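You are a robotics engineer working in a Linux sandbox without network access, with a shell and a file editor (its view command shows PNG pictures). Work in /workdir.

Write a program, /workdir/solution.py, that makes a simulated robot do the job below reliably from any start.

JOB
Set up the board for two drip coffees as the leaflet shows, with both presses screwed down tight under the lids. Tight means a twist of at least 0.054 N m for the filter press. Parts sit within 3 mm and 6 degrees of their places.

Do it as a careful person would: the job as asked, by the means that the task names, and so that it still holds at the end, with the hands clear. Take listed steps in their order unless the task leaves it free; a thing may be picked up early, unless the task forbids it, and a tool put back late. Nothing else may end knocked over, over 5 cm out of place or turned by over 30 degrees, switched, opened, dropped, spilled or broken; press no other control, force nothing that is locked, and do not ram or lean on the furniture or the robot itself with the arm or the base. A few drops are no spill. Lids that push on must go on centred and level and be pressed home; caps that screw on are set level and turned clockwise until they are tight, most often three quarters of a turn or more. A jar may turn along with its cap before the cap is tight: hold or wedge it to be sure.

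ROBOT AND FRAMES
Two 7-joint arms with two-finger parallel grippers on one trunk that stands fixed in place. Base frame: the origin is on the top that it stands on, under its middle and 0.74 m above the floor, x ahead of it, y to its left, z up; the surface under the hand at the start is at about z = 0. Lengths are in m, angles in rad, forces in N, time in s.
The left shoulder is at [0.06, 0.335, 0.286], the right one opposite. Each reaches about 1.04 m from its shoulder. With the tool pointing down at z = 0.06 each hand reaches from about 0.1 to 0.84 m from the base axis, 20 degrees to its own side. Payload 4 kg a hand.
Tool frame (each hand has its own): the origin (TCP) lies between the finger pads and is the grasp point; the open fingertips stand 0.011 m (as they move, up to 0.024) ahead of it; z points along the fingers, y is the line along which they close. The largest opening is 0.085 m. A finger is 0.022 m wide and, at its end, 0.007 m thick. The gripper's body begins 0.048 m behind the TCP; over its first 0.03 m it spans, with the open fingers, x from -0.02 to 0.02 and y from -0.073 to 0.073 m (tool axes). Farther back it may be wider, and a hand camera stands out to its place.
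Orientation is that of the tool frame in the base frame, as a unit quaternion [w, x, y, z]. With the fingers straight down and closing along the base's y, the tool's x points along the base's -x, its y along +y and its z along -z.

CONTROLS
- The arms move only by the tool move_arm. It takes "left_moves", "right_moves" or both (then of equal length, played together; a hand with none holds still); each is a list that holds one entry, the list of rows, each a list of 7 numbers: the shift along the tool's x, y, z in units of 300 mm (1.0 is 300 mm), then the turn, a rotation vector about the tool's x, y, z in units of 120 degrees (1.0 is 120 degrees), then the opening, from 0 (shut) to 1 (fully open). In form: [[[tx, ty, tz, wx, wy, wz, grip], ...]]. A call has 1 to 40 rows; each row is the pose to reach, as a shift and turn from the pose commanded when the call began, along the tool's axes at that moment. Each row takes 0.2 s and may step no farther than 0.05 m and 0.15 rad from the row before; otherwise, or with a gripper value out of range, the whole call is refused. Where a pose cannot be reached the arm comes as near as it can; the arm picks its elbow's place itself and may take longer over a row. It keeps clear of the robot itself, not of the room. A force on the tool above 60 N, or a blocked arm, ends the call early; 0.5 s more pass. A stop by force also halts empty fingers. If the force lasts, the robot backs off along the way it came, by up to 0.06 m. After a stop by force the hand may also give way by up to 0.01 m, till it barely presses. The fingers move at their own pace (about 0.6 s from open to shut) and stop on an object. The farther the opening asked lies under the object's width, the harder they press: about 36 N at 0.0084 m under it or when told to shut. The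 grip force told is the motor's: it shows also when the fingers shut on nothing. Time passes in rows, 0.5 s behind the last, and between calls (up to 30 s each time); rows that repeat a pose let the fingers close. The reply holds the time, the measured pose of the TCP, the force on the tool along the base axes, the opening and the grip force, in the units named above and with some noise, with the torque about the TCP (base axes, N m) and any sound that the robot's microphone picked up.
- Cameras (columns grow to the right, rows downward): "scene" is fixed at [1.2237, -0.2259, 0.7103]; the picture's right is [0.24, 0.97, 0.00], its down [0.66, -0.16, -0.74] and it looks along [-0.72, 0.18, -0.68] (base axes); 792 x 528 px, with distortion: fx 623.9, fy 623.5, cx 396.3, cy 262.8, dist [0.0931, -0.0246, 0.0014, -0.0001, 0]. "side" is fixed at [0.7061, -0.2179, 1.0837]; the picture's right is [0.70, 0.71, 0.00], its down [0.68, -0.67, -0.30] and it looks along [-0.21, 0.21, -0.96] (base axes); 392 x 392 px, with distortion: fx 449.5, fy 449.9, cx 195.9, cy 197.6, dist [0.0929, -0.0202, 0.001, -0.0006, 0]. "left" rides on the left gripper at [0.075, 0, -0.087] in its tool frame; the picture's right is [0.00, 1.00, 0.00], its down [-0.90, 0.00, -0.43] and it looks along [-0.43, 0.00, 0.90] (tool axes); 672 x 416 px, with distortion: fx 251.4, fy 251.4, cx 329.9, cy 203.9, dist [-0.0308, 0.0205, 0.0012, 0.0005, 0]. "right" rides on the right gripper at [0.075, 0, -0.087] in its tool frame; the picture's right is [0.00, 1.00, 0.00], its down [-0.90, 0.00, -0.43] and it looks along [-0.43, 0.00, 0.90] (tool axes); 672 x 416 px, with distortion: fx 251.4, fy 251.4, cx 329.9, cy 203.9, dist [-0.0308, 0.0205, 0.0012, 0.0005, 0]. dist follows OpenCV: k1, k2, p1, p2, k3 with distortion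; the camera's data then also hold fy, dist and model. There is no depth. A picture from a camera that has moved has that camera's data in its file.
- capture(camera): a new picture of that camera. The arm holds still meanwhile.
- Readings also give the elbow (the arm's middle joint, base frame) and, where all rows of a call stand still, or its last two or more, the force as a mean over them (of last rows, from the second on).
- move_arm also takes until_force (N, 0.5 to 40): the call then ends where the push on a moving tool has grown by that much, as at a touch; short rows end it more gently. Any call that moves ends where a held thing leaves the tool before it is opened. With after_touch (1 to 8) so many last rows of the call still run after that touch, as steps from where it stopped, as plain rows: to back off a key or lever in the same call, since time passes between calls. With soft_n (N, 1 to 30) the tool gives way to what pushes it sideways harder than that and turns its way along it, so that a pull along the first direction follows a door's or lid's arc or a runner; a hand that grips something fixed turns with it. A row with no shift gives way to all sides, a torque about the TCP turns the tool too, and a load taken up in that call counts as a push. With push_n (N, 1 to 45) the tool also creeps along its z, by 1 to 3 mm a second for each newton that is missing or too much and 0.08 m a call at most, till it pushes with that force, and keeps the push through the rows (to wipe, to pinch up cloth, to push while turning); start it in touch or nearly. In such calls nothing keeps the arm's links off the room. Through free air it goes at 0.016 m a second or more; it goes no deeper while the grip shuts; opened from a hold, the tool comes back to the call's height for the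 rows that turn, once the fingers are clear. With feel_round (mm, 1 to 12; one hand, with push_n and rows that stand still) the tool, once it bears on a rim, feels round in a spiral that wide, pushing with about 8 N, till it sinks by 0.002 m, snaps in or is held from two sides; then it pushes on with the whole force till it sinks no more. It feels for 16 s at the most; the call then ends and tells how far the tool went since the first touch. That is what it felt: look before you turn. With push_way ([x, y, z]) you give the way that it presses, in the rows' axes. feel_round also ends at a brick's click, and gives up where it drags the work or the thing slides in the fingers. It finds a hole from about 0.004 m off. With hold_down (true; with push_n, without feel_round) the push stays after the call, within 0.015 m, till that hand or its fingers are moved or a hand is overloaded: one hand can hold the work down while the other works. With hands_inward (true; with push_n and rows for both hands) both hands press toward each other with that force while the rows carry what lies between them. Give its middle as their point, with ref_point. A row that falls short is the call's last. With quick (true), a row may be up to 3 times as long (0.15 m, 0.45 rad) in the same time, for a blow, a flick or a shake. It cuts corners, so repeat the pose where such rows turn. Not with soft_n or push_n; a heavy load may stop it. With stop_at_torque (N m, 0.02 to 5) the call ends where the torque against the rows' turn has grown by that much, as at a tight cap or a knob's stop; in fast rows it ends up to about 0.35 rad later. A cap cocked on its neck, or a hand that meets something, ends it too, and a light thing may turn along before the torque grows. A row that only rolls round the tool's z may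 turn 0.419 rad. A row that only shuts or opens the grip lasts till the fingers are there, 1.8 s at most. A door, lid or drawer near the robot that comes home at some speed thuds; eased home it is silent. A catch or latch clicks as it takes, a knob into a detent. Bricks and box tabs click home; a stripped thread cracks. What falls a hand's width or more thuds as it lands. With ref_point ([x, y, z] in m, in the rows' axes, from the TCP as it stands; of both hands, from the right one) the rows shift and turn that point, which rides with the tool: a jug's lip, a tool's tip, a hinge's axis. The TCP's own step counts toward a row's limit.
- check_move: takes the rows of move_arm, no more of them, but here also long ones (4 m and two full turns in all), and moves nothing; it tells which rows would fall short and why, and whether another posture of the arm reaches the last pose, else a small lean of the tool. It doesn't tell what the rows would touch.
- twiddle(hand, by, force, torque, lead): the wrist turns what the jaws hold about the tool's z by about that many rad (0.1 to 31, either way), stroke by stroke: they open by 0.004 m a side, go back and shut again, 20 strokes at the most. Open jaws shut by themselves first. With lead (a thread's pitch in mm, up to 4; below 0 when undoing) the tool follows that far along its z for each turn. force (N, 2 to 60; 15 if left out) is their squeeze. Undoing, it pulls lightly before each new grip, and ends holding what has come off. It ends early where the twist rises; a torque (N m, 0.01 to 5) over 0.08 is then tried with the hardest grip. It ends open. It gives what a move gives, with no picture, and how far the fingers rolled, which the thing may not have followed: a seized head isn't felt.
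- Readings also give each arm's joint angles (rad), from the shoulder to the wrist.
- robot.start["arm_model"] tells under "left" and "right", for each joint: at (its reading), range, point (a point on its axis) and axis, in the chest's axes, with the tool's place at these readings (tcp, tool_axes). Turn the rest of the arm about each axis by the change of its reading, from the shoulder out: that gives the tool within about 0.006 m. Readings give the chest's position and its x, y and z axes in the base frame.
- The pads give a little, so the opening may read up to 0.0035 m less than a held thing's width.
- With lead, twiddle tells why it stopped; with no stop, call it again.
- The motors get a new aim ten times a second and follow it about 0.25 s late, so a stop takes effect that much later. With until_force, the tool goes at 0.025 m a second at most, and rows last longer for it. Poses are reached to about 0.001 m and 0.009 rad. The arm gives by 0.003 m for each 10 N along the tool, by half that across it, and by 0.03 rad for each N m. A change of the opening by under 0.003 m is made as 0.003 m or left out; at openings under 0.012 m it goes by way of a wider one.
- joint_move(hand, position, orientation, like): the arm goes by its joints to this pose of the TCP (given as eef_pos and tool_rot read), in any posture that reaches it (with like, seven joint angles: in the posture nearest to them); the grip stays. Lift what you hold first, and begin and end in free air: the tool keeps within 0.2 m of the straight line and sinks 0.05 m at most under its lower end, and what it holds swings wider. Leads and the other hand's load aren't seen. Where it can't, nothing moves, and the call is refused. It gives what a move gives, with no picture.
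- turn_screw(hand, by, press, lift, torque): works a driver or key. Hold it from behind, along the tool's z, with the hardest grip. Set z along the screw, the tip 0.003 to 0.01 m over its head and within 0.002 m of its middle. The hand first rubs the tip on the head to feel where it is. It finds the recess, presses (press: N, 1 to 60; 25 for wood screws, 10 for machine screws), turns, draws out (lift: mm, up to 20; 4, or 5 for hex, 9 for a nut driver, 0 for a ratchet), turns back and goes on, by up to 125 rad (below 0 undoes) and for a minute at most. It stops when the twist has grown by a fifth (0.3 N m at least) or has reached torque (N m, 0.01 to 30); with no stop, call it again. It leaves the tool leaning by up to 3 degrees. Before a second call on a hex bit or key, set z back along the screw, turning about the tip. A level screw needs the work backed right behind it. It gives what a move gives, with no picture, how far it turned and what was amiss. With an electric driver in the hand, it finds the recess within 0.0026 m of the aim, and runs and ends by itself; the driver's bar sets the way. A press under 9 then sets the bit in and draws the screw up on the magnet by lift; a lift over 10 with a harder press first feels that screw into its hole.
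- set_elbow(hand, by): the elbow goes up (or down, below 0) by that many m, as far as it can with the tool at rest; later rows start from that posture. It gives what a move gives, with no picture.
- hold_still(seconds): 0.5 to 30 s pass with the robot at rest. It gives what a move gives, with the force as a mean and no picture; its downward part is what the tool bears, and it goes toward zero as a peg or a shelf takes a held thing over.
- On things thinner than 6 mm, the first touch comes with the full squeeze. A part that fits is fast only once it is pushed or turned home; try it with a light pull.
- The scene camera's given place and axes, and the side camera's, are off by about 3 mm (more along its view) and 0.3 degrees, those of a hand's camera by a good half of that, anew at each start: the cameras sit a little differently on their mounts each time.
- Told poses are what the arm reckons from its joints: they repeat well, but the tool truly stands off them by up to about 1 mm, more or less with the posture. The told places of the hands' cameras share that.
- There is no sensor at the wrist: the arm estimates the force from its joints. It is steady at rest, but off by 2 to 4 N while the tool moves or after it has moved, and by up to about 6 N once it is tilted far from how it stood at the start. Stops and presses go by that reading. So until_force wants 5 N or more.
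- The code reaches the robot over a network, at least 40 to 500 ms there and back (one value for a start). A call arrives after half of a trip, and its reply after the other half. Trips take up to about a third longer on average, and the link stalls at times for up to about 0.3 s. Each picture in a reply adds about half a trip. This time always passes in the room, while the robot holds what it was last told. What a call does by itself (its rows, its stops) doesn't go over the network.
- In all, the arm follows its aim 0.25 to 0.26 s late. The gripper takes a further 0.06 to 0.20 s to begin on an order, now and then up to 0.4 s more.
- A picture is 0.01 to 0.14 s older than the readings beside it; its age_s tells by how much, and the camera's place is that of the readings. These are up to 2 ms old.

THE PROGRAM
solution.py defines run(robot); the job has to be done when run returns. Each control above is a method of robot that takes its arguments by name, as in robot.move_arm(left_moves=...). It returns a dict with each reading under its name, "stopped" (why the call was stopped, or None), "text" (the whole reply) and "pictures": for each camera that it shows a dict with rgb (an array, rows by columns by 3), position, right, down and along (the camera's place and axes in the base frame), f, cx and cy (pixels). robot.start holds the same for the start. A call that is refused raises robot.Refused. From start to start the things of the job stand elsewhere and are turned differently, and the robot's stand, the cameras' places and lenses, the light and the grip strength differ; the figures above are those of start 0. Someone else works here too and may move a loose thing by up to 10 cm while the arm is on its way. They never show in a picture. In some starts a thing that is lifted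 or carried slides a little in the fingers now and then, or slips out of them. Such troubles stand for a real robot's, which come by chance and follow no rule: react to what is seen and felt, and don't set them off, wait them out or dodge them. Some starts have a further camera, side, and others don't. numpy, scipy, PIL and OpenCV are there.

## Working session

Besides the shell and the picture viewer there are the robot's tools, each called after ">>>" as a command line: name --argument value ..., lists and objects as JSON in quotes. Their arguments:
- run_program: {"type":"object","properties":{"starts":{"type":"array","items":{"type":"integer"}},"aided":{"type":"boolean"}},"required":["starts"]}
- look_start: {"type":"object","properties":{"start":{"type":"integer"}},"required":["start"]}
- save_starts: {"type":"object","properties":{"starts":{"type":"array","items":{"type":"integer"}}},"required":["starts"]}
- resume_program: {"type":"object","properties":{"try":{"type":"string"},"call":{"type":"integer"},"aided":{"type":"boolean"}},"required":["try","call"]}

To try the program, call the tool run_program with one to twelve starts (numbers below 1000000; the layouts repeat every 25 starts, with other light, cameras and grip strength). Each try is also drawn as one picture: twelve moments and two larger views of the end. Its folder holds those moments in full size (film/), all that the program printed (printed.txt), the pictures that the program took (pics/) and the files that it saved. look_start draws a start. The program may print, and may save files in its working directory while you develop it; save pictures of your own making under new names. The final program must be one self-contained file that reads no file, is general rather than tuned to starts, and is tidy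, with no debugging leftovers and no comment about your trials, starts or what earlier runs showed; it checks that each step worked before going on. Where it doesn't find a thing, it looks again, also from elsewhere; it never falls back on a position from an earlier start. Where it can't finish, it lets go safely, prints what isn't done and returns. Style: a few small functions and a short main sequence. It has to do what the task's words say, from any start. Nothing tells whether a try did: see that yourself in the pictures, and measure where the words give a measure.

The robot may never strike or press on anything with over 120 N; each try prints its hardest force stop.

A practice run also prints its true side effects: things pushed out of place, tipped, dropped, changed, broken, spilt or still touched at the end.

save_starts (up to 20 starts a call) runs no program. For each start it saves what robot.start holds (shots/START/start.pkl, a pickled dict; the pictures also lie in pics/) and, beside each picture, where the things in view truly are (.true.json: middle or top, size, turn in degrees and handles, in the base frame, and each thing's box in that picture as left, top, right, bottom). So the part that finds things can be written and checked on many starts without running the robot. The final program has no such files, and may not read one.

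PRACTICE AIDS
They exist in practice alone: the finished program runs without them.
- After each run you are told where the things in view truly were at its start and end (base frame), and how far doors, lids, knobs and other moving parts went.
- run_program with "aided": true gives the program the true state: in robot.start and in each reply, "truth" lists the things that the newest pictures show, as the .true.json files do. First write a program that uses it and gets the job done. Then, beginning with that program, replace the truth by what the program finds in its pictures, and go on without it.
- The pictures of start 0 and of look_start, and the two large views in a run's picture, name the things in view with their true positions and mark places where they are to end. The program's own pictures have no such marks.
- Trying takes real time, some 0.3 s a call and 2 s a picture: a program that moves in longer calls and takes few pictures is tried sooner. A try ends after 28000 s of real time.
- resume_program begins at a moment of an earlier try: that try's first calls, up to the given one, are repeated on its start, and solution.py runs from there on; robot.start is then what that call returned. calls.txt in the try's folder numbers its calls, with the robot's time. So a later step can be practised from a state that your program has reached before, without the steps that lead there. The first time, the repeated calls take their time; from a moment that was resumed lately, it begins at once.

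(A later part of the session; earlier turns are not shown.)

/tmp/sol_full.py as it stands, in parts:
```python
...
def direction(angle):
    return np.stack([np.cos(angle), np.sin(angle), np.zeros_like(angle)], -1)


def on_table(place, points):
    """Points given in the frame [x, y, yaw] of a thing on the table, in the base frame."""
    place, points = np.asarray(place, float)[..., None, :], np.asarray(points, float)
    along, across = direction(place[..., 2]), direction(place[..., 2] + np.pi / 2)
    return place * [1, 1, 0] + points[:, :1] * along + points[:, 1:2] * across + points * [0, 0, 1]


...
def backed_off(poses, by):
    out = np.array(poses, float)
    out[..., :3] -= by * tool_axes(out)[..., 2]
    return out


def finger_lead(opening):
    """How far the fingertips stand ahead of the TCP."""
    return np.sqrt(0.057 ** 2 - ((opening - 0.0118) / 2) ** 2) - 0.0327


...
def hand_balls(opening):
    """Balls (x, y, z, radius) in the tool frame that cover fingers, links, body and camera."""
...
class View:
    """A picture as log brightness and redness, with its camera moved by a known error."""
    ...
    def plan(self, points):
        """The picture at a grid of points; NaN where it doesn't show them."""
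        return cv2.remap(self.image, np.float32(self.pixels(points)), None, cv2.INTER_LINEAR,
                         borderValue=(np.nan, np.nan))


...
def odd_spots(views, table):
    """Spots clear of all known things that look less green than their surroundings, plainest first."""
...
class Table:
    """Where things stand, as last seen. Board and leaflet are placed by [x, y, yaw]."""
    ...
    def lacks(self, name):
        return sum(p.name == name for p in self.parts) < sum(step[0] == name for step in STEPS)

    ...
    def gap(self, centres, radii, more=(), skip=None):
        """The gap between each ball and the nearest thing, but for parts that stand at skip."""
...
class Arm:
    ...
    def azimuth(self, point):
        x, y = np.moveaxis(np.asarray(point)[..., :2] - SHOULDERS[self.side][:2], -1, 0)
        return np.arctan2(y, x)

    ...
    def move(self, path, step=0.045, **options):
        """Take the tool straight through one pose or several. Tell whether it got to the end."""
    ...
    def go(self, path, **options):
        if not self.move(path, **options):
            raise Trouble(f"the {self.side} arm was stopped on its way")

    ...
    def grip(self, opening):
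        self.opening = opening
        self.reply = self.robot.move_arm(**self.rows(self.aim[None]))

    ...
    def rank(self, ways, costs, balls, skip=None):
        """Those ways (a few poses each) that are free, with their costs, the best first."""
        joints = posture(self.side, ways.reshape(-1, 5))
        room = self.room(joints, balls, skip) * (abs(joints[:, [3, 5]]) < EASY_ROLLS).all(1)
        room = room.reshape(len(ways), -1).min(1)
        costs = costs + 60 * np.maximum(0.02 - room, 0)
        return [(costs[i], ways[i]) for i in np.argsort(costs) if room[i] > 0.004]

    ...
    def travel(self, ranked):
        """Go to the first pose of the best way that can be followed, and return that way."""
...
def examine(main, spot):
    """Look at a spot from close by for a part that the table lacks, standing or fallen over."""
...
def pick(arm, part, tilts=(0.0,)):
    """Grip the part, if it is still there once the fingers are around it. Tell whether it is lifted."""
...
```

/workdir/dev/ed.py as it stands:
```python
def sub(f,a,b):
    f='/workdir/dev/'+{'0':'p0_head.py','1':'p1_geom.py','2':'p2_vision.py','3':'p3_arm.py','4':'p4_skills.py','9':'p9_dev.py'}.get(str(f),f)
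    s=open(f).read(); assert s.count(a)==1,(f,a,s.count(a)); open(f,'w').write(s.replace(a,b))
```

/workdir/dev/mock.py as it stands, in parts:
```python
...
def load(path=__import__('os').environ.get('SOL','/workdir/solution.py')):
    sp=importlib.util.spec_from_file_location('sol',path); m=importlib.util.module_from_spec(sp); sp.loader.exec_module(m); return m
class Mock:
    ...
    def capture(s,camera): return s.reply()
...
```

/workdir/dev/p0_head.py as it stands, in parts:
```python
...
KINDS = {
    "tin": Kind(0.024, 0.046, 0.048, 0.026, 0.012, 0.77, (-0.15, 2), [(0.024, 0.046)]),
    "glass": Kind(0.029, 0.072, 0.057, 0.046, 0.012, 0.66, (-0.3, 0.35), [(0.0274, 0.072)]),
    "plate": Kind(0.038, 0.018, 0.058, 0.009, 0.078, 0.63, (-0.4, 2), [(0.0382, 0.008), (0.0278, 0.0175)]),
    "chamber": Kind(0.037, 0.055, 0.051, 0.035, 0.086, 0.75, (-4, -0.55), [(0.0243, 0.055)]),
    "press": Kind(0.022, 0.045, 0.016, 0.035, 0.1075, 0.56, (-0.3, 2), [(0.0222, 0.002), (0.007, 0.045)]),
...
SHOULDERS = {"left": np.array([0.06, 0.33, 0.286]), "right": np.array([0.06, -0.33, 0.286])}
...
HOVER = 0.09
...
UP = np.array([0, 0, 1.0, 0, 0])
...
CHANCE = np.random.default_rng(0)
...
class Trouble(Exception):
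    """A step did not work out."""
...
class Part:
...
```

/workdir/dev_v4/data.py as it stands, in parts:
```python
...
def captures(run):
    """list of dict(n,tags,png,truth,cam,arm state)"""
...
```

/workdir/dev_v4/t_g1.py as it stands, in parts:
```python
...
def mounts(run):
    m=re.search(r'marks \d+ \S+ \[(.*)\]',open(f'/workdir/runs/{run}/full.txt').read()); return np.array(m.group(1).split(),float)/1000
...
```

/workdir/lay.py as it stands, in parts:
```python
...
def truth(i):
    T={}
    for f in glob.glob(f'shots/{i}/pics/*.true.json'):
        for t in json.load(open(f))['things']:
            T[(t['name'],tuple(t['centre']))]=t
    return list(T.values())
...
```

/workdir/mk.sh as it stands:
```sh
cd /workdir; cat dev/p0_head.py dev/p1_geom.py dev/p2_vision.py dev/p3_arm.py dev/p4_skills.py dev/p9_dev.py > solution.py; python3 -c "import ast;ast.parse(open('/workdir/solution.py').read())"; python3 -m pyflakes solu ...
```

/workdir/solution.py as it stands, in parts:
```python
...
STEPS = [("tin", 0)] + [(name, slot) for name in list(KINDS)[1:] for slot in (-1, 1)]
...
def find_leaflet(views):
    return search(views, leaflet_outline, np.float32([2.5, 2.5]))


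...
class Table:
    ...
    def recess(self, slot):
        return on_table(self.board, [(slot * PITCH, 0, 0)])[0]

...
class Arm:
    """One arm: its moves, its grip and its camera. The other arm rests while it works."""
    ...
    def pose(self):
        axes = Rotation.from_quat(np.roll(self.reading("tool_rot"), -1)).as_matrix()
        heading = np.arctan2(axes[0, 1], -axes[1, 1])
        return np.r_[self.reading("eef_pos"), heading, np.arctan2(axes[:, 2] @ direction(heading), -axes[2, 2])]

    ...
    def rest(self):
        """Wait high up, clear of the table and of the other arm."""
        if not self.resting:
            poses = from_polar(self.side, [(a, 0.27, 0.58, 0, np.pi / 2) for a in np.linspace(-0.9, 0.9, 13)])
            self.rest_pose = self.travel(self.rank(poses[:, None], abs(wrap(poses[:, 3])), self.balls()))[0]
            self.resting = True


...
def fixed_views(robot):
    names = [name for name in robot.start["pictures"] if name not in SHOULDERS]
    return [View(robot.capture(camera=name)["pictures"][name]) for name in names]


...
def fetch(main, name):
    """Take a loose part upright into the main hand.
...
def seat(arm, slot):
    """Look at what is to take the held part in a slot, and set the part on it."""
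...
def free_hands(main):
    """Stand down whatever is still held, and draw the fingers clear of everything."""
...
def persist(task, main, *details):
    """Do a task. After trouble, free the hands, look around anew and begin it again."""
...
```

```bash
cd /workdir/dev; cat > t_o1.py <<'E'
from t_g1 import *
import glob,os,warnings
warnings.simplefilter('ignore')
def cases():
    for d in sorted(glob.glob('/workdir/runs/0[23]*_start*')):
        run=os.path.basename(d)
        if run<'028' or not os.path.exists(d+'/log.pkl'): continue
        C=captures(run); idx=[i for i,c in enumerate(C) if 'examine' in c['tags'] and 'survey' in c['tags']]
        if not idx: continue
        i=idx[0]; V=[c for c in C[:i] if 'overlooks' in c['tags'] and 'examine' not in c['tags']][-24:]
        T={}
        for c in V:
            for t in c['truth']: T[(t['name'],)+tuple(np.round(t['centre'],2))]=t
        T=list(T.values()); g=lambda n:next(np.r_[t['centre'][:2],np.radians(t['yaw'])] for t in T if n in t['name'])
        fallen=[t for t in T if 30<t['tilt']<170 and t['centre'][2]>0]
        parts=[S.Part(n,np.r_[t['centre'][:2],max(0,t['centre'][2]-S.KINDS[n].height/2)]) for t in T if (n:=t['name'].split()[-1]) in S.KINDS and t['tilt']<30]
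        st=pickle.load(open(f"/workdir/shots/{int(run.split('start')[1])%25}/start.pkl",'rb'))
        from lay import truth
        fp=[np.zeros(3),*S.SHOULDERS.values()]+[np.r_[t['centre'][:2],0] for t in truth(int(run.split('start')[1])%25) if t['name'].split()[-1] in S.KINDS]
        yield run,[S.View(load(c['png']),mounts(run)) for c in V],S.Table(g('leaflet'),g('board'),fp,parts),fallen
def base(views,table,margin,mask,q):
    spots, walls = S.on_table(table.leaflet, np.mgrid[-0.7:0.7:0.008, -0.65:0:0.008, 0:1].reshape(3, -1).T), table.walls()
    spots = spots[(table.gap(spots, margin) > 0) & (spots @ walls[:, :3].T < walls[:, 3]).all(1)]
    circle = S.direction(np.linspace(0, 2 * np.pi, 12, endpoint=False))
    inner, outer = (np.array([view.plan(spots[:, None] + radius * circle + [0, 0, 0.02])[..., 1] for view in views]) for radius in (0.008, 0.05))
    if mask==0: red=inner.mean(-1)-np.sort(outer)[...,8]; redness=np.nan_to_num(np.nanmedian(red,0))
    else:
        red=np.nanmedian(inner.mean(-1,keepdims=True)-outer,0)
        red[table.gap(spots[:,None]+0.05*circle,0.01)<0]=np.inf
        redness=np.nan_to_num(np.sort(red)[:,q],posinf=0)
    spots = spots[np.argsort(-redness)]; redness=-np.sort(-redness)
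    for _ in range(14):
        yield spots[0],redness[0]
        k=np.linalg.norm(spots - spots[0], axis=1) > 0.05; spots = spots[k]; redness=redness[k]
if __name__=='__main__':
  for run,views,table,fallen in cases():
    out=[]
    for args in ((0.02,0,0),(0.012,1,3),(0.012,1,2),(0.012,1,1)):
        L=list(base(views,table,*args)); r=[]
        for t in fallen:
            d=[np.hypot(*(s[:2]-t['centre'][:2])) for s,_ in L]; k=int(np.argmin(d)); r.append(f"{t['name'].split()[-1][:2]}{k if d[k]<0.035 else '-'}")
        out.append(' '.join(r))
    print(run,len(views),' | '.join(out),flush=True)
E
timeout 570 python3 t_o1.py
```

```text
Traceback (most recent call last):
  File "/workdir/dev/t_o1.py", line 20, in cases
    yield run,[S.View(load(c['png']),mounts(run)) for c in V],S.Table(g('leaflet'),g('board'),fp,parts),fallen
                                                                      ~^^^^^^^^^^^
  File "/workdir/dev/t_o1.py", line 14, in <lambda>
    T=list(T.values()); g=lambda n:next(np.r_[t['centre'][:2],np.radians(t['yaw'])] for t in T if n in t['name'])
                                   ~~~~^^^^^^^^^^^^^^^^^^^^^^^^^^^^^^^^^^^^^^^^^^^^^^^^^^^^^^^^^^^^^^^^^^^^^^^^^^
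StopIteration

The above exception was the direct cause of the following exception:

Traceback (most recent call last):
  File "/workdir/dev/t_o1.py", line 36, in <module>
    for run,views,table,fallen in cases():
                                  ~~~~~^^
RuntimeError: generator raised StopIteration
```

```bash
cd /workdir/dev; python3 - <<'E'
s=open('t_o1.py').read()
s=s.replace("for t in T if n in t['name'])","for t in T+truth(int(run.split('start')[1])%25) if n in t['name'])").replace("        from lay import truth\n","").replace("import glob,os,warnings","import glob,os,warnings\nfrom lay import truth")
open('t_o1.py','w').write(s)
E
timeout 570 python3 t_o1.py
```

```text
Traceback (most recent call last):
  File "/workdir/dev/t_o1.py", line 20, in cases
    yield run,[S.View(load(c['png']),mounts(run)) for c in V],S.Table(g('leaflet'),g('board'),fp,parts),fallen
                                                                      ~^^^^^^^^^^^
  File "/workdir/dev/t_o1.py", line 15, in <lambda>
    T=list(T.values()); g=lambda n:next(np.r_[t['centre'][:2],np.radians(t['yaw'])] for t in T+truth(int(run.split('start')[1])%25) if n in t['name'])
                                   ~~~~^^^^^^^^^^^^^^^^^^^^^^^^^^^^^^^^^^^^^^^^^^^^^^^^^^^^^^^^^^^^^^^^^^^^^^^^^^^^^^^^^^^^^^^^^^^^^^^^^^^^^^^^^^^^^^^
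StopIteration

The above exception was the direct cause of the following exception:

Traceback (most recent call last):
  File "/workdir/dev/t_o1.py", line 36, in <module>
    for run,views,table,fallen in cases():
                                  ~~~~~^^
RuntimeError: generator raised StopIteration
```

```bash
cd /workdir/dev; cat ../lay.py | head -20; head -8 t_o1.py; python3 -c "
import sys; sys.path.insert(0,'/workdir')
from lay import truth
import os; print(os.getcwd(), [t['name'] for t in truth(0)])"
```

```text
import json,glob,pickle,numpy as np
def truth(i):
    T={}
    for f in glob.glob(f'shots/{i}/pics/*.true.json'):
        for t in json.load(open(f))['things']:
            T[(t['name'],tuple(t['centre']))]=t
    return list(T.values())
if __name__=='__main__':
  for i in range(40):
    T=truth(i); s=pickle.load(open(f'shots/{i}/start.pkl','rb'))
    print(i,len(T),list(s['pictures']),'scene',s['pictures']['scene']['position'], s['left_eef_pos'],s['right_eef_pos'])
    print('    ',' '.join(f"{t['name'].split()[-1][:5]}({t['centre'][0]:.2f},{t['centre'][1]:.2f}"+(f",{t['yaw']:.0f})" if t['name'].split()[-1] in('board','leaflet') else ')') for t in sorted(T,key=lambda t:t['name'])))
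  S={}
  for i in range(40):
    for t in truth(i): S.setdefault(t['name'],set()).add(tuple(t['size']))
  print(S)
from t_g1 import *
import glob,os,warnings
from lay import truth
warnings.simplefilter('ignore')
def cases():
    for d in sorted(glob.glob('/workdir/runs/0[23]*_start*')):
        run=os.path.basename(d)
        if run<'028' or not os.path.exists(d+'/log.pkl'): continue
/workdir/dev []
```

```bash
cd /workdir/dev; sed -i "s#glob.glob(f'shots#glob.glob(f'/workdir/shots#" ../lay.py; timeout 570 python3 t_o1.py
```

```text
Traceback (most recent call last):
  File "/workdir/dev/t_o1.py", line 39, in <module>
    L=list(base(views,table,*args)); r=[]
  File "/workdir/dev/t_o1.py", line 26, in base
    if mask==0: red=inner.mean(-1)-np.sort(outer)[...,8]; redness=np.nan_to_num(np.nanmedian(red,0))
                                   ~~~~~~~~~~~~~~^^^^^^^
IndexError: index 8 is out of bounds for axis 0 with size 0
```

```bash
cd /workdir/dev; sed -i "s/if 'overlooks' in c\['tags'\] and 'examine' not in c\['tags'\]/if 'overlook' in c['tags'] and 'survey' in c['tags'] and 'examine' not in c['tags']/" t_o1.py; timeout 570 python3 t_o1.py
```

```text
028_start25 24 gl1 pr0 | gl4 pr0 | gl4 pr0 | gl2 pr0
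028_start27 24 li0 gl2 pr3 | li0 gl2 pr4 | li0 gl3 pr2 | li0 gl3 pr2
028_start30 24 gl2 li1 pr0 | gl5 li0 pr1 | gl3 li0 pr1 | gl3 li0 pr1
028_start32 24 gl2 li0 pr1 | gl5 li0 pr1 | gl6 li0 pr1 | gl3 li0 pr1
028_start34 24 li0 pr1 | li0 pr1 | li0 pr1 | li0 pr1
028_start35 24 gl2 li0 pr1 | gl5 li0 pr1 | gl6 li0 pr1 | gl6 li0 pr1
028_start36 24 gl1 li0 pr2 | gl1 li0 pr2 | gl7 li0 pr1 | gl3 li0 pr1
028_start38 24 gl3 li0 pr1 | gl2 li0 pr1 | gl5 li0 pr1 | gl5 li0 pr1
028_start40 24 gl1 li- pr0 | gl1 li12 pr0 | gl1 li9 pr0 | gl1 li8 pr0
028_start43 24 gl2 li0 pr1 | gl7 li1 pr2 | gl6 li0 pr2 | gl5 li0 pr1
029_start44 24 ch0 | ch0 | ch0 | ch0
029_start47 24 pr0 | pr0 | pr0 | pr0
029_start49 24 gl0 | gl0 | gl0 | gl0
030_start55 24 ch1 ch0 | ch1 ch0 | ch1 ch0 | ch1 ch0
030_start59 24 ch1 ch0 | ch1 ch0 | ch1 ch0 | ch1 ch0
030_start60 24 ch0 ch1 | ch0 ch1 | ch0 ch1 | ch0 ch1
030_start62 24 ch0 | ch0 | ch0 | ch0
030_start66 24 ch0 | ch0 | ch0 | ch0
031_start74 24 pr- | pr0 | pr0 | pr0
031_start89 24 ch0 | ch0 | ch0 | ch0
```

```bash
cd /workdir/dev; cat > t_o2.py <<'E'
from t_o1 import *
for run,views,table,fallen in cases():
    if run[-2:] not in ('35','40','43','32'): continue
    print(run,[(t['name'].split()[-1],t['centre']) for t in fallen],table.board.round(2),table.leaflet.round(2))
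    for s,r in list(base(views,table,0.012,1,1))[:10]:
        near=min(table.parts,key=lambda p:np.linalg.norm(p.foot-s))
        print('   ',s[:2].round(3),round(float(r),3),'gap',table.gap(s,0).round(3),near.name,np.linalg.norm(near.foot-s).round(3))
E
timeout 570 python3 t_o2.py
```

```text
028_start32 [('glass', [0.178, 0.124, 0.026]), ('lid', [0.842, 0.155, 0.015]), ('press', [0.615, -0.026, 0.015])] [ 0.41  0.1  -3.  ] [ 0.43 -0.28 -3.14]
    [0.846 0.155] 0.126 gap 0.093 lid 0.121
    [ 0.614 -0.013] 0.093 gap 0.075 plate 0.113
    [-0.114 -0.157] 0.052 gap 0.013 chamber 0.05
    [0.198 0.131] 0.033 gap 0.069 press 0.226
    [ 0.59  -0.149] 0.032 gap 0.027 glass 0.057
    [0.454 0.027] 0.031 gap 0.026 press 0.131
    [0.358 0.027] 0.026 gap 0.012 press 0.072
    [-0.042 -0.053] 0.023 gap 0.013 chamber 0.078
    [0.046 0.259] 0.021 gap 0.012 plate 0.389
    [0.63  0.283] 0.021 gap 0.014 chamber 0.051
028_start35 [('glass', [0.324, -0.162, 0.026]), ('lid', [0.916, -0.05, 0.015]), ('press', [0.927, 0.194, 0.015])] [ 0.57 -0.09 -0.1 ] [0.51 0.3  0.12]
    [ 0.912 -0.052] 0.135 gap 0.085 lid 0.113
    [0.915 0.19 ] 0.092 gap 0.122 lid 0.15
    [ 0.629 -0.038] 0.046 gap 0.012 press 0.062
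    [0.503 0.067] 0.045 gap 0.013 glass 0.042
    [ 0.498 -0.022] 0.043 gap 0.014 glass 0.07
    [-0.119  0.007] 0.041 gap 0.019 tin 0.343
    [ 0.322 -0.164] 0.039 gap 0.102 plate 0.144
    [ 0.563 -0.03 ] 0.037 gap 0.013 press 0.069
    [0.184 0.173] 0.032 gap 0.015 tin 0.039
    [ 0.702 -0.045] 0.029 gap 0.013 chamber 0.089
028_start40 [('glass', [0.14, -0.251, 0.026]), ('lid', [0.587, 0.345, 0.015]), ('press', [0.535, 0.12, 0.015])] [0.27 0.22 2.51] [ 0.58 -0.09 -2.34]
    [0.527 0.114] 0.085 gap 0.068 tin 0.173
    [ 0.149 -0.254] 0.053 gap 0.057 chamber 0.146
    [0.683 0.587] 0.048 gap 0.013 chamber 0.05
    [0.08  0.112] 0.046 gap 0.013 plate 0.051
    [0.163 0.221] 0.046 gap 0.014 plate 0.132
    [0.515 0.482] 0.037 gap 0.012 plate 0.05
    [0.249 0.16 ] 0.036 gap 0.012 glass 0.163
    [ 0.397 -0.227] 0.036 gap 0.018 press 0.179
    [0.591 0.319] 0.033 gap 0.012 glass 0.041
    [0.269 0.008] 0.028 gap 0.014 glass 0.043
028_start43 [('glass', [0.159, -0.135, 0.026]), ('lid', [0.164, 0.417, 0.015]), ('press', [0.356, -0.174, 0.015])] [ 0.24  0.05 -1.57] [ 0.57  0.01 -1.59]
    [0.151 0.425] 0.122 gap 0.072 plate 0.168
    [ 0.365 -0.162] 0.065 gap 0.076 plate 0.114
    [ 0.394 -0.323] 0.044 gap 0.013 chamber 0.05
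    [0.088 0.026] 0.038 gap 0.014 tin 0.038
    [ 0.259 -0.305] 0.034 gap 0.017 glass 0.046
    [ 0.158 -0.127] 0.023 gap 0.042 tin 0.133
    [0.244 0.24 ] 0.022 gap 0.013 plate 0.051
    [0.393 0.053] 0.02 gap 0.015 press 0.037
    [0.297 0.087] 0.02 gap 0.012 press 0.102
    [0.458 0.116] 0.02 gap 0.013 chamber 0.051
```

```bash
cd /workdir; cp -r dev dev_v5; cd dev; python3 - <<'E'
from ed import sub
sub(2,'''    """Spots clear of all known things that look less green than their surroundings, plainest first."""
    spots, walls = on_table(table.leaflet, np.mgrid[-0.7:0.7:0.008, -0.65:0:0.008, 0:1].reshape(3, -1).T), table.walls()
    spots = spots[(table.gap(spots, 0.02) > 0) & (spots @ walls[:, :3].T < walls[:, 3]).all(1)]
''','''    """Spots clear of all known things that look less green than the table around, plainest first."""
    spots, walls = table.spots(np.mgrid[-0.7:0.7:0.008, -0.65:0:0.008]), table.walls()
    spots = spots[(table.gap(spots, 0.012) > 0) & (spots @ walls[:, :3].T < walls[:, 3]).all(1)]
''')
sub(2,'''    redness = np.ma.median(np.ma.masked_invalid(inner.mean(-1) - np.sort(outer)[..., 8]), 0).filled(0)
    spots = spots[np.argsort(-redness)]
    for _ in range(8):
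''','''    redness = np.ma.median(np.ma.masked_invalid(inner.mean(-1, keepdims=True) - outer), 0).filled(0)
    redness[np.transpose([table.gap(spots + 0.05 * spoke, 0.01) < 0 for spoke in circle])] = 1
    spots = spots[np.argsort(-np.sort(redness)[:, 1] - 2 * np.minimum(table.gap(spots, 0), 0.025))]
    for _ in range(10):
''')
sub(3,'''    def stack(self, slot):
''','''    def spots(self, mesh):
        """The points of a mesh that is given along the leaflet and towards it."""
        return on_table(self.leaflet, np.insert(mesh.reshape(2, -1).T, 2, 0, axis=1))

    def stack(self, slot):
''')
sub(4,'''    spots = on_table(table.leaflet, np.mgrid[-0.45:0.46:0.03, -0.5:-0.15:0.03, 0:1].reshape(3, -1).T)
''','''    spots = table.spots(np.mgrid[-0.45:0.46:0.03, -0.5:-0.15:0.03])
''')
sub(4,'''def pickups(main, parts):
''','''def sweeps(arm, part):
    """Ways to push a hemmed-in part towards the open with shut fingertips, the best first."""
    table = arm.table
    angle, turn, tilt = CHANCE.uniform((0, -1.8, -0.5), (2 * np.pi, 1.8, 0.9), (1500, 3)).T[..., None]
    tips = part.foot + direction(angle) * np.linspace(-0.06, 0.06, 5)[:, None] + [0, 0, 0.012]
    poses = np.stack(np.broadcast_arrays(*np.moveaxis(tips, -1, 0), arm.azimuth(part.foot) + turn, tilt), -1)
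    poses = backed_off(np.hstack([poses[:, :1] + UP * HOVER, poses]), finger_lead(0))
    ahead = part.foot + direction(angle) * [[0.05], [0.1], [0.15]]
    gaps = np.minimum(table.gap(ahead, 0, skip=part.foot), 0.06).mean(1)
    astray = np.linalg.norm(ahead[:, -1] - table.spots(np.array([0, -0.3])), axis=1)
    return arm.rank(poses, 5 * astray - 60 * gaps + 0.5 * abs(tilt[:, 0]), hand_balls(0), part.foot)


def sweep(main, part):
    """Push a part that no hand can get around away from what hems it in, and look at it."""
    choices = [(ranked, arm) for arm in (main, main.other) if (ranked := sweeps(arm, part))]
    if not choices:
        raise Trouble(f"a {part.name} is out of reach")
    ranked, arm = min(choices, key=lambda choice: choice[0][0][0])
    way = arm.travel(ranked)
    arm.grip(0)
    arm.move(way[1:], step=0.006, until_force=10)
    print("swept", part.name, arm.side, way[[1, -1]].round(3), arm.aim.round(3))
    part.foot = part.foot + 0.75 * (arm.aim - way[1])[:3] * [1, 1, 0]
    arm.go(arm.aim + UP * HOVER, step=0.02)
    find_again(main, part)


def pickups(main, parts):
''')
sub(4,'''        if not (choices := pickups(main, wanted) or pickups(main, near)):
            break
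        _, arm, part, tilts = min(choices, key=lambda choice: choice[0])
        if not pick(arm, part, tilts):
            print("missed", part.name, part.foot.round(3), part.fallen)
            table.parts.remove(part)
            examine(main, part.foot)
            if table.lacks(part.name):
                raise Trouble(f"a {part.name} is not where it was")
''','''        if not wanted:
            break
        if not (choices := pickups(main, wanted) or pickups(main, near)):
            sweep(main, wanted[0])
            continue
        _, arm, part, tilts = min(choices, key=lambda choice: choice[0])
        if not pick(arm, part, tilts):
            print("missed", part.name, part.foot.round(3), part.fallen)
            find_again(main, part)
''')
sub(4,'''    arm.table.parts.remove(part)
    examine(main, part.foot)


def stand_up''','''    find_again(main, part)


def stand_up''')
sub(4,'''def survey(main):
''','''def find_again(main, part):
    """Look for a part that may have moved a little."""
    main.table.parts.remove(part)
    examine(main, part.foot)
    if main.table.lacks(part.name):
        raise Trouble(f"a {part.name} is not where it was")


def survey(main):
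''')
sub(4,'''        points = np.linspace((-0.45, -0.3, 0), (0.45, -0.3, 0), 4) + [shift + CHANCE.uniform(-0.02, 0.02), 0, 0]
        aims = [(point, turn) for point in on_table(table.leaflet, points)]
''','''        along = np.linspace(-0.45, 0.45, 4) + shift + CHANCE.uniform(-0.02, 0.02)
        aims = [(point, turn) for point in table.spots(np.array([along, np.full(4, -0.3)]))]
''')
E
cd ..; sh mk.sh; cd dev; cat > t_o3.py <<'E'
from t_o1 import *
for run,views,table,fallen in cases():
    L=list(S.odd_spots(views,table)); r=[]
    for t in fallen:
        d=[np.hypot(*(s[:2]-t['centre'][:2])) for s in L]; k=int(np.argmin(d)); r.append(f"{t['name'].split()[-1][:2]}{k if d[k]<0.035 else '-'}")
    print(run,*r,end=' | ',flush=True)
E
timeout 500 python3 t_o3.py; sed -n 1048,1056p ../runs/029_start47/calls.txt; grep marks ../runs/029_start47/full.txt ../runs/031_start74/full.txt
```

```text
028_start25 gl1 pr0 | 028_start27 li0 gl2 pr1 | 028_start30 gl2 li0 pr1 | 028_start32 gl2 li0 pr1 | 028_start34 li0 pr1 | 028_start35 gl2 li0 pr1 | 028_start36 gl2 li0 pr1 | 028_start38 gl4 li0 pr1 | 028_start40 gl1 li- pr0 | 028_start43 gl3 li0 pr1 | 029_start44 ch0 | 029_start47 pr0 | 029_start49 gl0 | 030_start55 ch1 ch0 | 030_start59 ch1 ch0 | 030_start60 ch0 ch1 | 030_start62 ch0 | 030_start66 ch0 | 031_start74 pr0 | 031_start89 ch0 | 1048 1384.2 s move_arm
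1049 1385.9 s move_arm
1050 1387.5 s move_arm
1051 1389.9 s joint_move
1052 1391.1 s move_arm
1053 1391.9 s move_arm
1054 1394.1 s joint_move
1055 1396.2 s joint_move
1056 1396.3 s check_move
../runs/029_start47/full.txt:marks 17 0.38 [-0.3 -0.1  1.7 -5.   0.7  4.4]
../runs/031_start74/full.txt:marks 16 0.4 [ 1.7 -0.4  1.6 -3.  -0.1  6.2]
```

```bash
cd /workdir; cat > dev/x_resume.py <<'E'


MOUNTS={(0.49,-0.19):[1.7,-0.4,1.6,-3,-0.1,6.2],(0.49,-0.17):[-0.3,-0.1,1.7,-5,0.7,4.4],(0.49,-0.18):[-0.3,-0.1,1.7,-5,0.7,4.4]}
def _run(robot):
    T=[]
    for cam in ('scene','left','right'): T+=robot.capture(camera=cam)['truth']
    T=list({(t['name'],tuple(t['centre'])):t for t in T}.values())
    g=lambda n:next(np.r_[t['centre'][:2],np.radians(t['yaw'])] for t in T if n in t['name'])
    table=Table(g('leaflet'),g('board'),[np.zeros(3),*SHOULDERS.values(),np.r_[0.95,0,0]])
    left,right=Arm(robot,'left',table),Arm(robot,'right',table); left.other,right.other=right,left
    main=min(left,right,key=lambda a:a.pose()[2]); main.mount=np.array(MOUNTS.get(tuple(table.board[:2].round(2)),[0]*6))/1000
    main.other.rest_pose=main.other.pose(); main.other.resting=True
    for t in T:
        n=t['name'].split()[-1]
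        for slot in (-1,0,1):
            if n in KINDS and np.hypot(*(table.recess(slot)[:2]-t['centre'][:2]))<0.004:
                table.parts.append(Part(n,table.recess(slot)+[0,0,KINDS[n].seat],np.radians(t['yaw']),slot=slot))
    steps=[s for s in STEPS if not any(p.name==s[0] for p in table.stack(s[1])) and not (s[0]=='press' and any(p.name=='lid' for p in table.parts))]
    if any(p.name=='lid' for p in table.parts):
        for slot in (-1,1):
            if not any(p.name=='press' for p in table.stack(slot)): table.parts.append(Part('press',table.recess(slot)+[0,0,KINDS['press'].seat],slot=slot))
    print('stood',main.side,main.mount,steps)
    try:
        free_hands(main); survey(main)
        persist(lambda m:(fetch(m,steps[0][0]),seat(m,steps[0][1])),main); main.rest()
    except Trouble as e: print('Stopped',e)
E
sh mk.sh; cat dev/x_resume.py >> solution.py
```

```text
(no output)
```

>>> resume_program --try "031_start74" --call 645 --aided true

```text
start 74: the program crashed; ended at 868 s after 3 calls; force stops 0; side effects: none; picture: runs/032_start74/film.png
truly, at the start (base frame, m): coffee serving board middle [0.491, -0.186, 0.01], turned 162.0 degrees; coffee glass middle [0.471, 0.035, 0.036], turned 171.0 degrees; drip plate middle [0.262, -0.111, 0.009], turned 169.0 degrees; filter chamber middle [0.325, 0.058, 0.028], turned 65.0 degrees; filter lid middle [0.082, 0.101, 0.017], turned -83.0 degrees; coffee glass middle [0.885, 0.124, 0.036], turned 59.0 degrees; drip plate middle [0.745, -0.028, 0.009], turned 20.0 degrees; filter chamber middle [0.566, 0.005, 0.028], turned -70.0 degrees; filter lid middle [0.705, -0.129, 0.017], turned -171.0 degrees; condensed milk tin middle [0.355, -0.037, 0.023], turned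 160.0 degrees; filter press middle [0.118, -0.033, 0.023], turned 142.0 degrees; filter press middle [0.565, 0.132, 0.023], turned 26.0 degrees; drip coffee leaflet middle [0.451, 0.306, 0.133], turned -1.0 degrees
truly, at the end (base frame, m): coffee serving board middle [0.491, -0.186, 0.01], turned 162.0 degrees; coffee glass middle [0.572, -0.211, 0.048], turned 152.0 degrees; drip plate middle [0.571, -0.211, 0.087], turned 131.0 degrees; filter chamber middle [0.409, -0.16, 0.114], turned -15.0 degrees; filter lid middle [0.082, 0.101, 0.017], turned -83.0 degrees; coffee glass middle [0.409, -0.16, 0.048], turned 17.0 degrees; drip plate middle [0.409, -0.16, 0.087], turned 17.0 degrees; filter chamber middle [0.572, -0.211, 0.114], turned 162.0 degrees; filter lid middle [0.705, -0.129, 0.017], turned -171.0 degrees; condensed milk tin middle [0.491, -0.186, 0.035], turned 166.0 degrees; filter press middle [0.4, -0.23, 0.014], turned 46.0 degrees; filter press middle [0.572, -0.211, 0.127], turned -4.0 degrees
sim 867.4 real 4 cpu 1 3
Traceback (most recent call last):
  File "solution.py", line 1343, in run
    try: _run(p)
         ~~~~^^^
  File "solution.py", line 1356, in _run
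    table=Table(g('leaflet'),g('board'),[np.zeros(3),*SHOULDERS.values(),np.r_[0.95,0,0]])
                ~^^^^^^^^^^^
  File "solution.py", line 1355, in <lambda>
    g=lambda n:next(np.r_[t['centre'][:2],np.radians(t['yaw'])] for t in T if n in t['name'])
               ~~~~^^^^^^^^^^^^^^^^^^^^^^^^^^^^^^^^^^^^^^^^^^^^^^^^^^^^^^^^^^^^^^^^^^^^^^^^^^
StopIteration
```

```bash
cd /workdir; python3 - <<'E'
s=open('dev/x_resume.py').read()
s=s.replace("Table(g('leaflet'),g('board')","Table(find_leaflet(fixed_views(robot)),g('board')")
open('dev/x_resume.py','w').write(s)
E
sh mk.sh; cat dev/x_resume.py >> solution.py; grep -n "def sweep\|def find_again\|def spots" solution.py
```

```text
513:    def spots(self, mesh):
834:def find_again(main, part):
1034:def sweeps(arm, part):
1047:def sweep(main, part):
```

>>> resume_program --try "031_start74" --call 645 --aided true

```text
start 74: the program ran to its end; ended at 2587 s after 1266 calls; force stops 1, the hardest at 64 N; side effects: none; picture: runs/033_start74/film.png
truly, at the start (base frame, m): coffee serving board middle [0.491, -0.186, 0.01], turned 162.0 degrees; coffee glass middle [0.471, 0.035, 0.036], turned 171.0 degrees; drip plate middle [0.262, -0.111, 0.009], turned 169.0 degrees; filter chamber middle [0.325, 0.058, 0.028], turned 65.0 degrees; filter lid middle [0.082, 0.101, 0.017], turned -83.0 degrees; coffee glass middle [0.885, 0.124, 0.036], turned 59.0 degrees; drip plate middle [0.745, -0.028, 0.009], turned 20.0 degrees; filter chamber middle [0.566, 0.005, 0.028], turned -70.0 degrees; filter lid middle [0.705, -0.129, 0.017], turned -171.0 degrees; condensed milk tin middle [0.355, -0.037, 0.023], turned 160.0 degrees; filter press middle [0.118, -0.033, 0.023], turned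 142.0 degrees; filter press middle [0.565, 0.132, 0.023], turned 26.0 degrees; drip coffee leaflet middle [0.451, 0.306, 0.133], turned -1.0 degrees
truly, at the end (base frame, m): coffee serving board middle [0.491, -0.186, 0.01], turned 162.0 degrees; coffee glass middle [0.572, -0.211, 0.048], turned 152.0 degrees; drip plate middle [0.571, -0.211, 0.087], turned 131.0 degrees; filter chamber middle [0.411, -0.159, 0.114], turned -15.0 degrees; filter lid middle [0.082, 0.101, 0.017], turned -83.0 degrees; coffee glass middle [0.409, -0.16, 0.048], turned 18.0 degrees; drip plate middle [0.41, -0.159, 0.087], turned 17.0 degrees; filter chamber middle [0.572, -0.211, 0.114], turned 162.0 degrees; filter lid middle [0.705, -0.129, 0.017], turned -171.0 degrees; condensed milk tin middle [0.491, -0.186, 0.035], turned 166.0 degrees; filter press middle [0.411, -0.159, 0.13], turned 168.0 degrees; filter press middle [0.572, -0.211, 0.127], turned -4.0 degrees
d)']
Trouble: a press is not where it was
504 1755.5 ['free_hands:1269', 'persist:1277', '_run:1372'] ['stopped in row 2 (left hand): the force on the tool passed its limit at 64 N (the readings are from after the stop) (hand on the other arm); the commanded pose is now t
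603 1936.7 ['go:631', 'follow:705', 'travel:738'] ['left hand out of reach, approached as far as the arm can: row 1 (row 1: the arm would meet the other arm; short by 0.024 m and 0.0 rad)']
631 1990.8 ['go:631', 'follow:705', 'travel:738'] ['left hand out of reach, approached as far as the arm can: row 3 (row 3: the arm would meet the other arm; short by 0.01 m and 0.0 rad)']
636 1999.8 ['go:631', 'follow:705', 'travel:738'] ['left hand out of reach, approached as far as the arm can: row 2 (row 2: the arm would meet the other arm; short by 0.044 m and 0.0 rad)']
642 2014.7 ['follow:708', 'travel:738', 'rest:755'] ['the left upper arm leant on something, up to 29 N', 'stopped (left hand): the arm was blocked (upper arm on something outside)']
Trouble: the left arm was stopped on its way
752 2190.8 ['go:631', 'follow:705', 'travel:738'] ['left hand out of reach, approached as far as the arm can: row 2 (row 2: the arm would meet the other arm; short by 0.044 m and 0.0 rad)']
753 2191.7 ['go:631', 'follow:705', 'travel:738'] ['left hand out of reach, approached as far as the arm can: row 1 (row 1: the arm would meet the other arm; short by 0.03 m and 0.0 rad)']
755 2209.2 ['follow:708', 'travel:738', 'rest:755'] ['the left upper arm leant on something, up to 54 N', 'stopped (left hand): the arm was blocked (upper arm on something outside)']
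Trouble: the left arm was stopped on its way
756 2210.1 ['free_hands:1268', 'persist:1277', '_run:1372'] ['the left upper arm leant on something, up to 9 N']
757 2210.9 ['free_hands:1269', 'persist:1277', '_run:1372'] ['the left upper arm leant on something, up to 9 N']
758 2211.7 ['free_hands:1268', 'persist:1277', '_run:1372'] ['the left upper arm leant on something, up to 9 N']
759 2212.5 ['free_hands:1269', 'persist:1277', '_run:1372'] ['the left upper arm leant on something, up to 9 N']
861 2384.7 ['go:631', 'follow:705', 'travel:738'] ['left hand out of reach, approached as far as the arm can: row 1 (row 1: the arm would meet the other arm; short by 0.021 m and 0.0 rad)']
901 2465.2 ['follow:708', 'travel:738', 'set_aside:1001'] ['stopped (left hand): the arm was blocked']
Trouble: the left arm was stopped on its way
sim 2587.0 real 1704 cpu 195 975
```

```bash
cd /workdir; grep -vE "^fallen press .* 0\.(0|1)[0-9]* \[" runs/033_start74/full.txt | cut -c1-230 | head -90
```

```text
stood right [ 0.0017 -0.0004  0.0016 -0.003  -0.0001  0.0062] [('press', 1), ('lid', -1), ('lid', 1)]
20 907.1 ['follow:708', 'travel:738', 'overlook:775'] ['stopped (right hand): the arm was blocked (hand on something outside); the commanded pose is now the measured one']
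REFUSED it found no way there; nothing moved
survey 5 li0.3
survey 11 li0.7 li0.5
REFUSED it found no way there; nothing moved
REFUSED it found no way there; nothing moved
REFUSED it found no way there; nothing moved
REFUSED it found no way there; nothing moved
REFUSED it found no way there; nothing moved
REFUSED it found no way there; nothing moved
REFUSED it found no way there; nothing moved
REFUSED it found no way there; nothing moved
REFUSED it found no way there; nothing moved
REFUSED it found no way there; nothing moved
REFUSED it found no way there; nothing moved
REFUSED it found no way there; nothing moved
REFUSED it found no way there; nothing moved
REFUSED it found no way there; nothing moved
REFUSED it found no way there; nothing moved
REFUSED it found no way there; nothing moved
REFUSED it found no way there; nothing moved
REFUSED it found no way there; nothing moved
REFUSED it found no way there; nothing moved
REFUSED it found no way there; nothing moved
REFUSED it found no way there; nothing moved
REFUSED it found no way there; nothing moved
REFUSED it found no way there; nothing moved
REFUSED it found no way there; nothing moved
REFUSED it found no way there; nothing moved
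REFUSED it found no way there; nothing moved
REFUSED it found no way there; nothing moved
REFUSED it found no way there; nothing moved
REFUSED it found no way there; nothing moved
REFUSED it found no way there; nothing moved
68 998.9 ['follow:708', 'travel:738', 'overlook:775'] ['the left forearm leant on something, up to 39 N', 'stopped (left hand): the arm was blocked; the commanded pose is now the measured one']
REFUSED it found no way there; nothing moved
REFUSED it found no way there; nothing moved
REFUSED it found no way there; nothing moved
REFUSED it found no way there; nothing moved
REFUSED it found no way there; nothing moved
REFUSED it found no way there; nothing moved
69 1001.4 ['follow:708', 'travel:738', 'overlook:775'] ['the left wrist leant on something, up to 52 N', 'stopped (left hand): the arm was blocked (hand on something outside); the commanded pose is now the measured one']
REFUSED it found no way there; nothing moved
REFUSED it found no way there; nothing moved
REFUSED it found no way there; nothing moved
REFUSED it found no way there; nothing moved
REFUSED it found no way there; nothing moved
REFUSED it found no way there; nothing moved
REFUSED it found no way there; nothing moved
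REFUSED it found no way there; nothing moved
REFUSED it found no way there; nothing moved
REFUSED it found no way there; nothing moved
REFUSED it found no way there; nothing moved
REFUSED it found no way there; nothing moved
survey 11 li0.7 li0.5
fallen press [ 0.445 -0.237  0.   ] [ 0.452 -0.247  0.19 ] 0.67 [0.56 0.75 0.79 0.72 0.73]
swept press right [[ 0.51  -0.276  0.034 -1.335 -0.4  ]
 [ 0.398 -0.235  0.034 -1.335 -0.4  ]] [ 0.398 -0.235  0.034 -1.335 -0.4  ]
REFUSED it found no way there; nothing moved
REFUSED it found no way there; nothing moved
REFUSED it found no way there; nothing moved
REFUSED it found no way there; nothing moved
REFUSED it found no way there; nothing moved
REFUSED it found no way there; nothing moved
REFUSED it found no way there; nothing moved
fallen press [ 0.367 -0.216  0.   ] [ 0.378 -0.232  0.556] 0.42 [0.39 0.25 0.5  0.75 0.56]
Trouble: a press is not where it was
survey 8 li0.3
survey 11 li0.3
REFUSED it found no way there; nothing moved
survey 19 li0.6
fallen press [ 0.37  -0.246  0.   ] [ 0.386 -0.242  0.457] 0.67 [0.6  0.88 0.78 0.61 0.6 ]
fallen lid [ 0.37  -0.246  0.   ] [ 0.36  -0.243  2.339] 0.36 [0.4  0.34]
fallen lid [ 0.451 -0.239  0.   ] [ 0.459 -0.214  1.134] 0.27 [0.19 0.41]
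REFUSED it found no way there; nothing moved
REFUSED it found no way there; nothing moved
REFUSED it found no way there; nothing moved
REFUSED it found no way there; nothing moved
Trouble: the left arm finds no way
REFUSED it found no way there; nothing moved
REFUSED it found no way there; nothing moved
REFUSED it found no way there; nothing moved
survey 8 li0.9 li0.6
survey 16 li1.7 li1.2
REFUSED it found no way there; nothing moved
REFUSED it found no way there; nothing moved
REFUSED it found no way there; nothing moved
REFUSED it found no way there; nothing moved
REFUSED it found no way there; nothing moved
```

View /workdir/runs/033_start74/film.png

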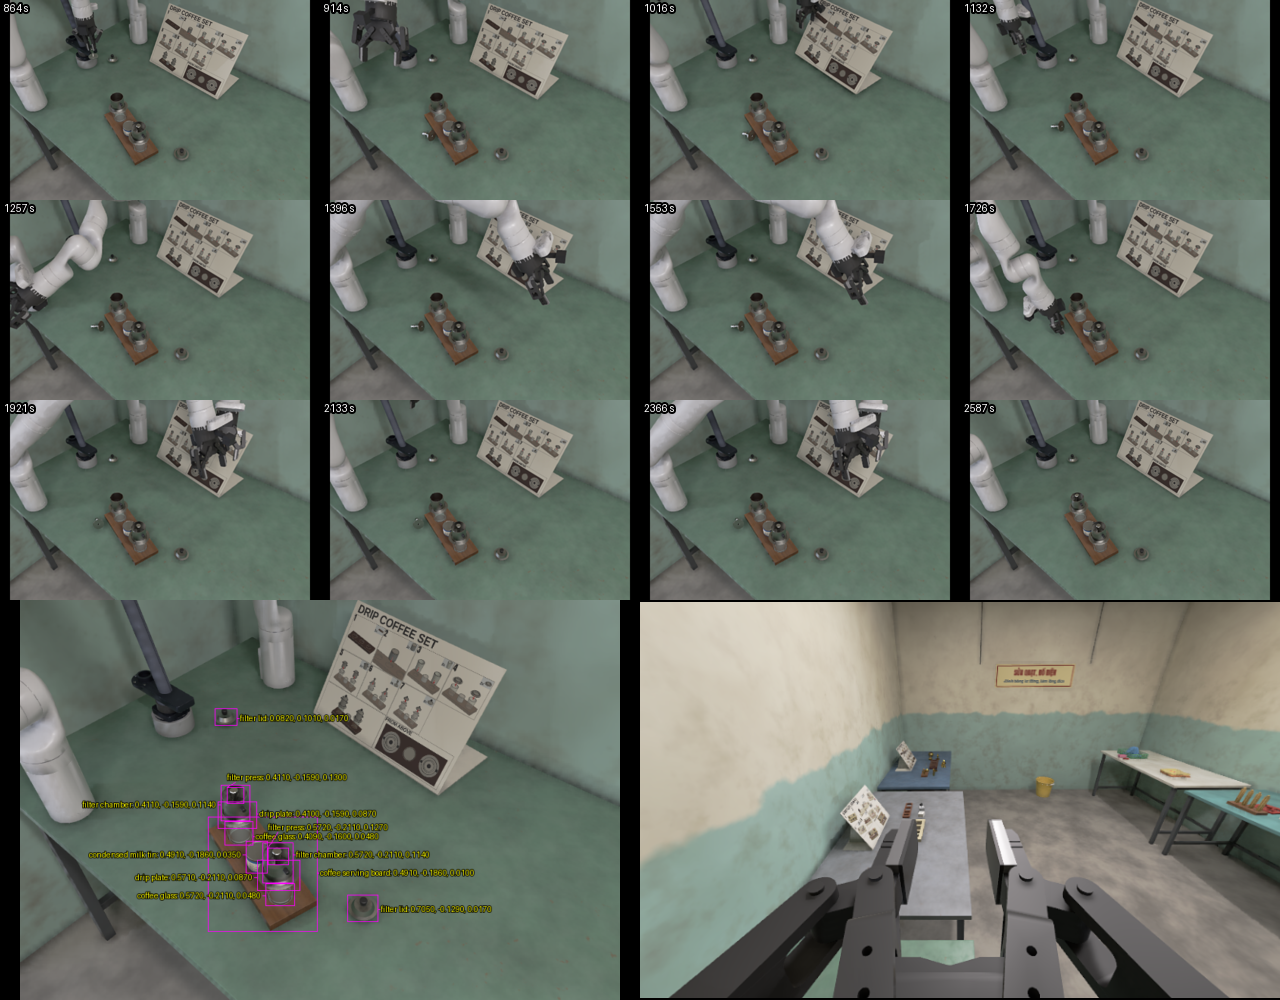

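```bash
cd /workdir; cat dev/lg.py | head -20; python3 dev/lg.py 033_start74 1 36 | cut -c1-200; cd dev; python3 - <<'E'
from t_g1 import *
C=captures('033_start74')
print([(c['n'],c['cam'],c['tags'][:3]) for c in C[:8]])
for c in C[:6]:
    if c['cam'] in('scene','side'): print(c['n'],S.find_leaflet([S.View(load(c['png']))]))
E
```

```text
import pickle,sys,numpy as np
from scipy.spatial.transform import Rotation as Rot
np.set_printoptions(precision=4,suppress=True,linewidth=220)
def heading(q):
    a=Rot.from_quat(np.roll(q,-1)).as_matrix(); h=np.arctan2(a[0,1],-a[1,1]); return np.degrees(h),np.degrees(np.arctan2(a[0,2]*np.cos(h)+a[1,2]*np.sin(h),-a[2,2])),np.degrees(np.arcsin(a[2,1]))
def show(run,a,b,near=0.03):
    L=pickle.load(open(f'/workdir/runs/{run}/log.pkl','rb')); p=None
    for e in L:
        r=e['reply']; tags=' '.join(t.split(':')[0] for t in e['tags'] if t.split(':')[0] not in('<genexpr>','send','move','go','run','install'))[:34]
        if e['side']: p=np.array(r[e['side'][0]+'_eef_pos'])
        if not a<=e['n']<=b: continue
        if e['side']:
            h=e['side'][0]; hd=heading(r[h+'_tool_rot'])
            print(e['n'],r['time_s'],tags,h[0],p,'h%.1f t%.1f r%.1f'%hd,'F',r[h+'_force'],'w',r[h+'_gripper_width'],r[h+'_gripper_force'],'q',np.round(r[h+'_joint angles'],2) if '-q' in sys.argv else r[h+'_joint angles'][2],e['kw'] or '','STOP' if r['stopped'] else '')
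        else:
            print(e['n'],'   ',e['name'],tags,' '.join(f"{t['name'].split()[-1]}:{t['centre']},{t['yaw']},{t['tilt']}" for t in r.get('truth',[]) if p is not None and np.hypot(*(np.array(t['centre'][:2])-p[:2]))<near))
if __name__=='__main__': show(sys.argv[1],int(sys.argv[2]),int(sys.argv[3]))
1     capture _run <module> _run_code _run_modul 
2     capture _run <module> _run_code _run_modul 
3     capture _run <module> _run_code _run_modul 
4 869.0 grip free_hands _run <module> _run r [ 0.3423 -0.1667  0.2687] h33.7 t0.3 r-0.3 F [-0.2, 0.4, -0.5] w 0.0148 0.0 q 0.019  
5 869.8 free_hands _run <module> _run_code r [ 0.3423 -0.1667  0.2687] h33.7 t0.3 r-0.3 F [-0.2, 0.4, -0.5] w 0.0148 0.0 q 0.019  
6     joint_move swing follow travel overlook overl 
8 873.9 grip overlook overlooks survey _ru r [ 0.4231 -0.3925  0.3279] h-9.7 t25.7 r0.1 F [-2.5, 0.0, -0.2] w 0.0853 0.1 q 0.017  
9     capture look overlook overlooks survey _ru 
10     joint_move swing follow travel overlook overl 
11     joint_move swing follow travel overlook overl 
13     capture look overlook overlooks survey _ru 
14     joint_move swing follow travel overlook overl 
15     joint_move swing follow travel overlook overl 
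16     joint_move swing follow travel overlook overl 
17     joint_move swing follow travel overlook overl 
18     joint_move swing follow travel overlook overl 
19     joint_move swing follow travel overlook overl 
20     joint_move swing follow travel overlook overl 
21     joint_move swing follow travel overlook overl 
22     joint_move swing follow travel overlook overl 
24     capture look overlook overlooks survey _ru 
25 913.9 follow travel overlook overlooks l [ 0.4154 -0.327   0.42  ] h-61.7 t34.1 r0.1 F [-2.4, -1.0, 1.0] w 0.0853 0.1 q -0.033  
26     joint_move swing follow travel overlook overl 
27     joint_move swing follow travel overlook overl 
28 919.3 follow travel overlook overlooks l [ 0.1403 -0.2278  0.3042] h-81.9 t43.1 r-0.1 F [-3.6, -2.0, 1.9] w 0.0853 0.1 q -0.035  
30     capture look overlook overlooks survey _ru 
31 921.6 follow travel overlook overlooks l [ 0.1395 -0.2277  0.4194] h-81.9 t43.1 r-0.1 F [-2.9, -1.8, -0.1] w 0.0853 0.0 q -0.063  
32     joint_move swing follow travel overlook overl 
33     joint_move swing follow travel overlook overl 
34 927.1 follow travel overlook overlooks l [-0.1211 -0.284   0.3284] h-124.4 t25.9 r0.1 F [-0.9, -2.3, 0.4] w 0.0853 0.1 q -0.066  
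36     capture look overlook overlooks survey _ru 
[(1, 'scene', ['_run', 'run', '<module>']), (2, 'left', ['_run', 'run', '<module>']), (3, 'right', ['_run', 'run', '<module>']), (9, 'right', ['look', 'overlook', 'overlooks']), (13, 'right', ['look', 'overlook', 'overlooks']), (24, 'left', ['look', 'overlook', 'overlooks']), (30, 'left', ['look', 'overlook', 'overlooks']), (36, 'left', ['look', 'overlook', 'overlooks'])]
1 [ 0.441971   0.315831  -0.0214515]
```

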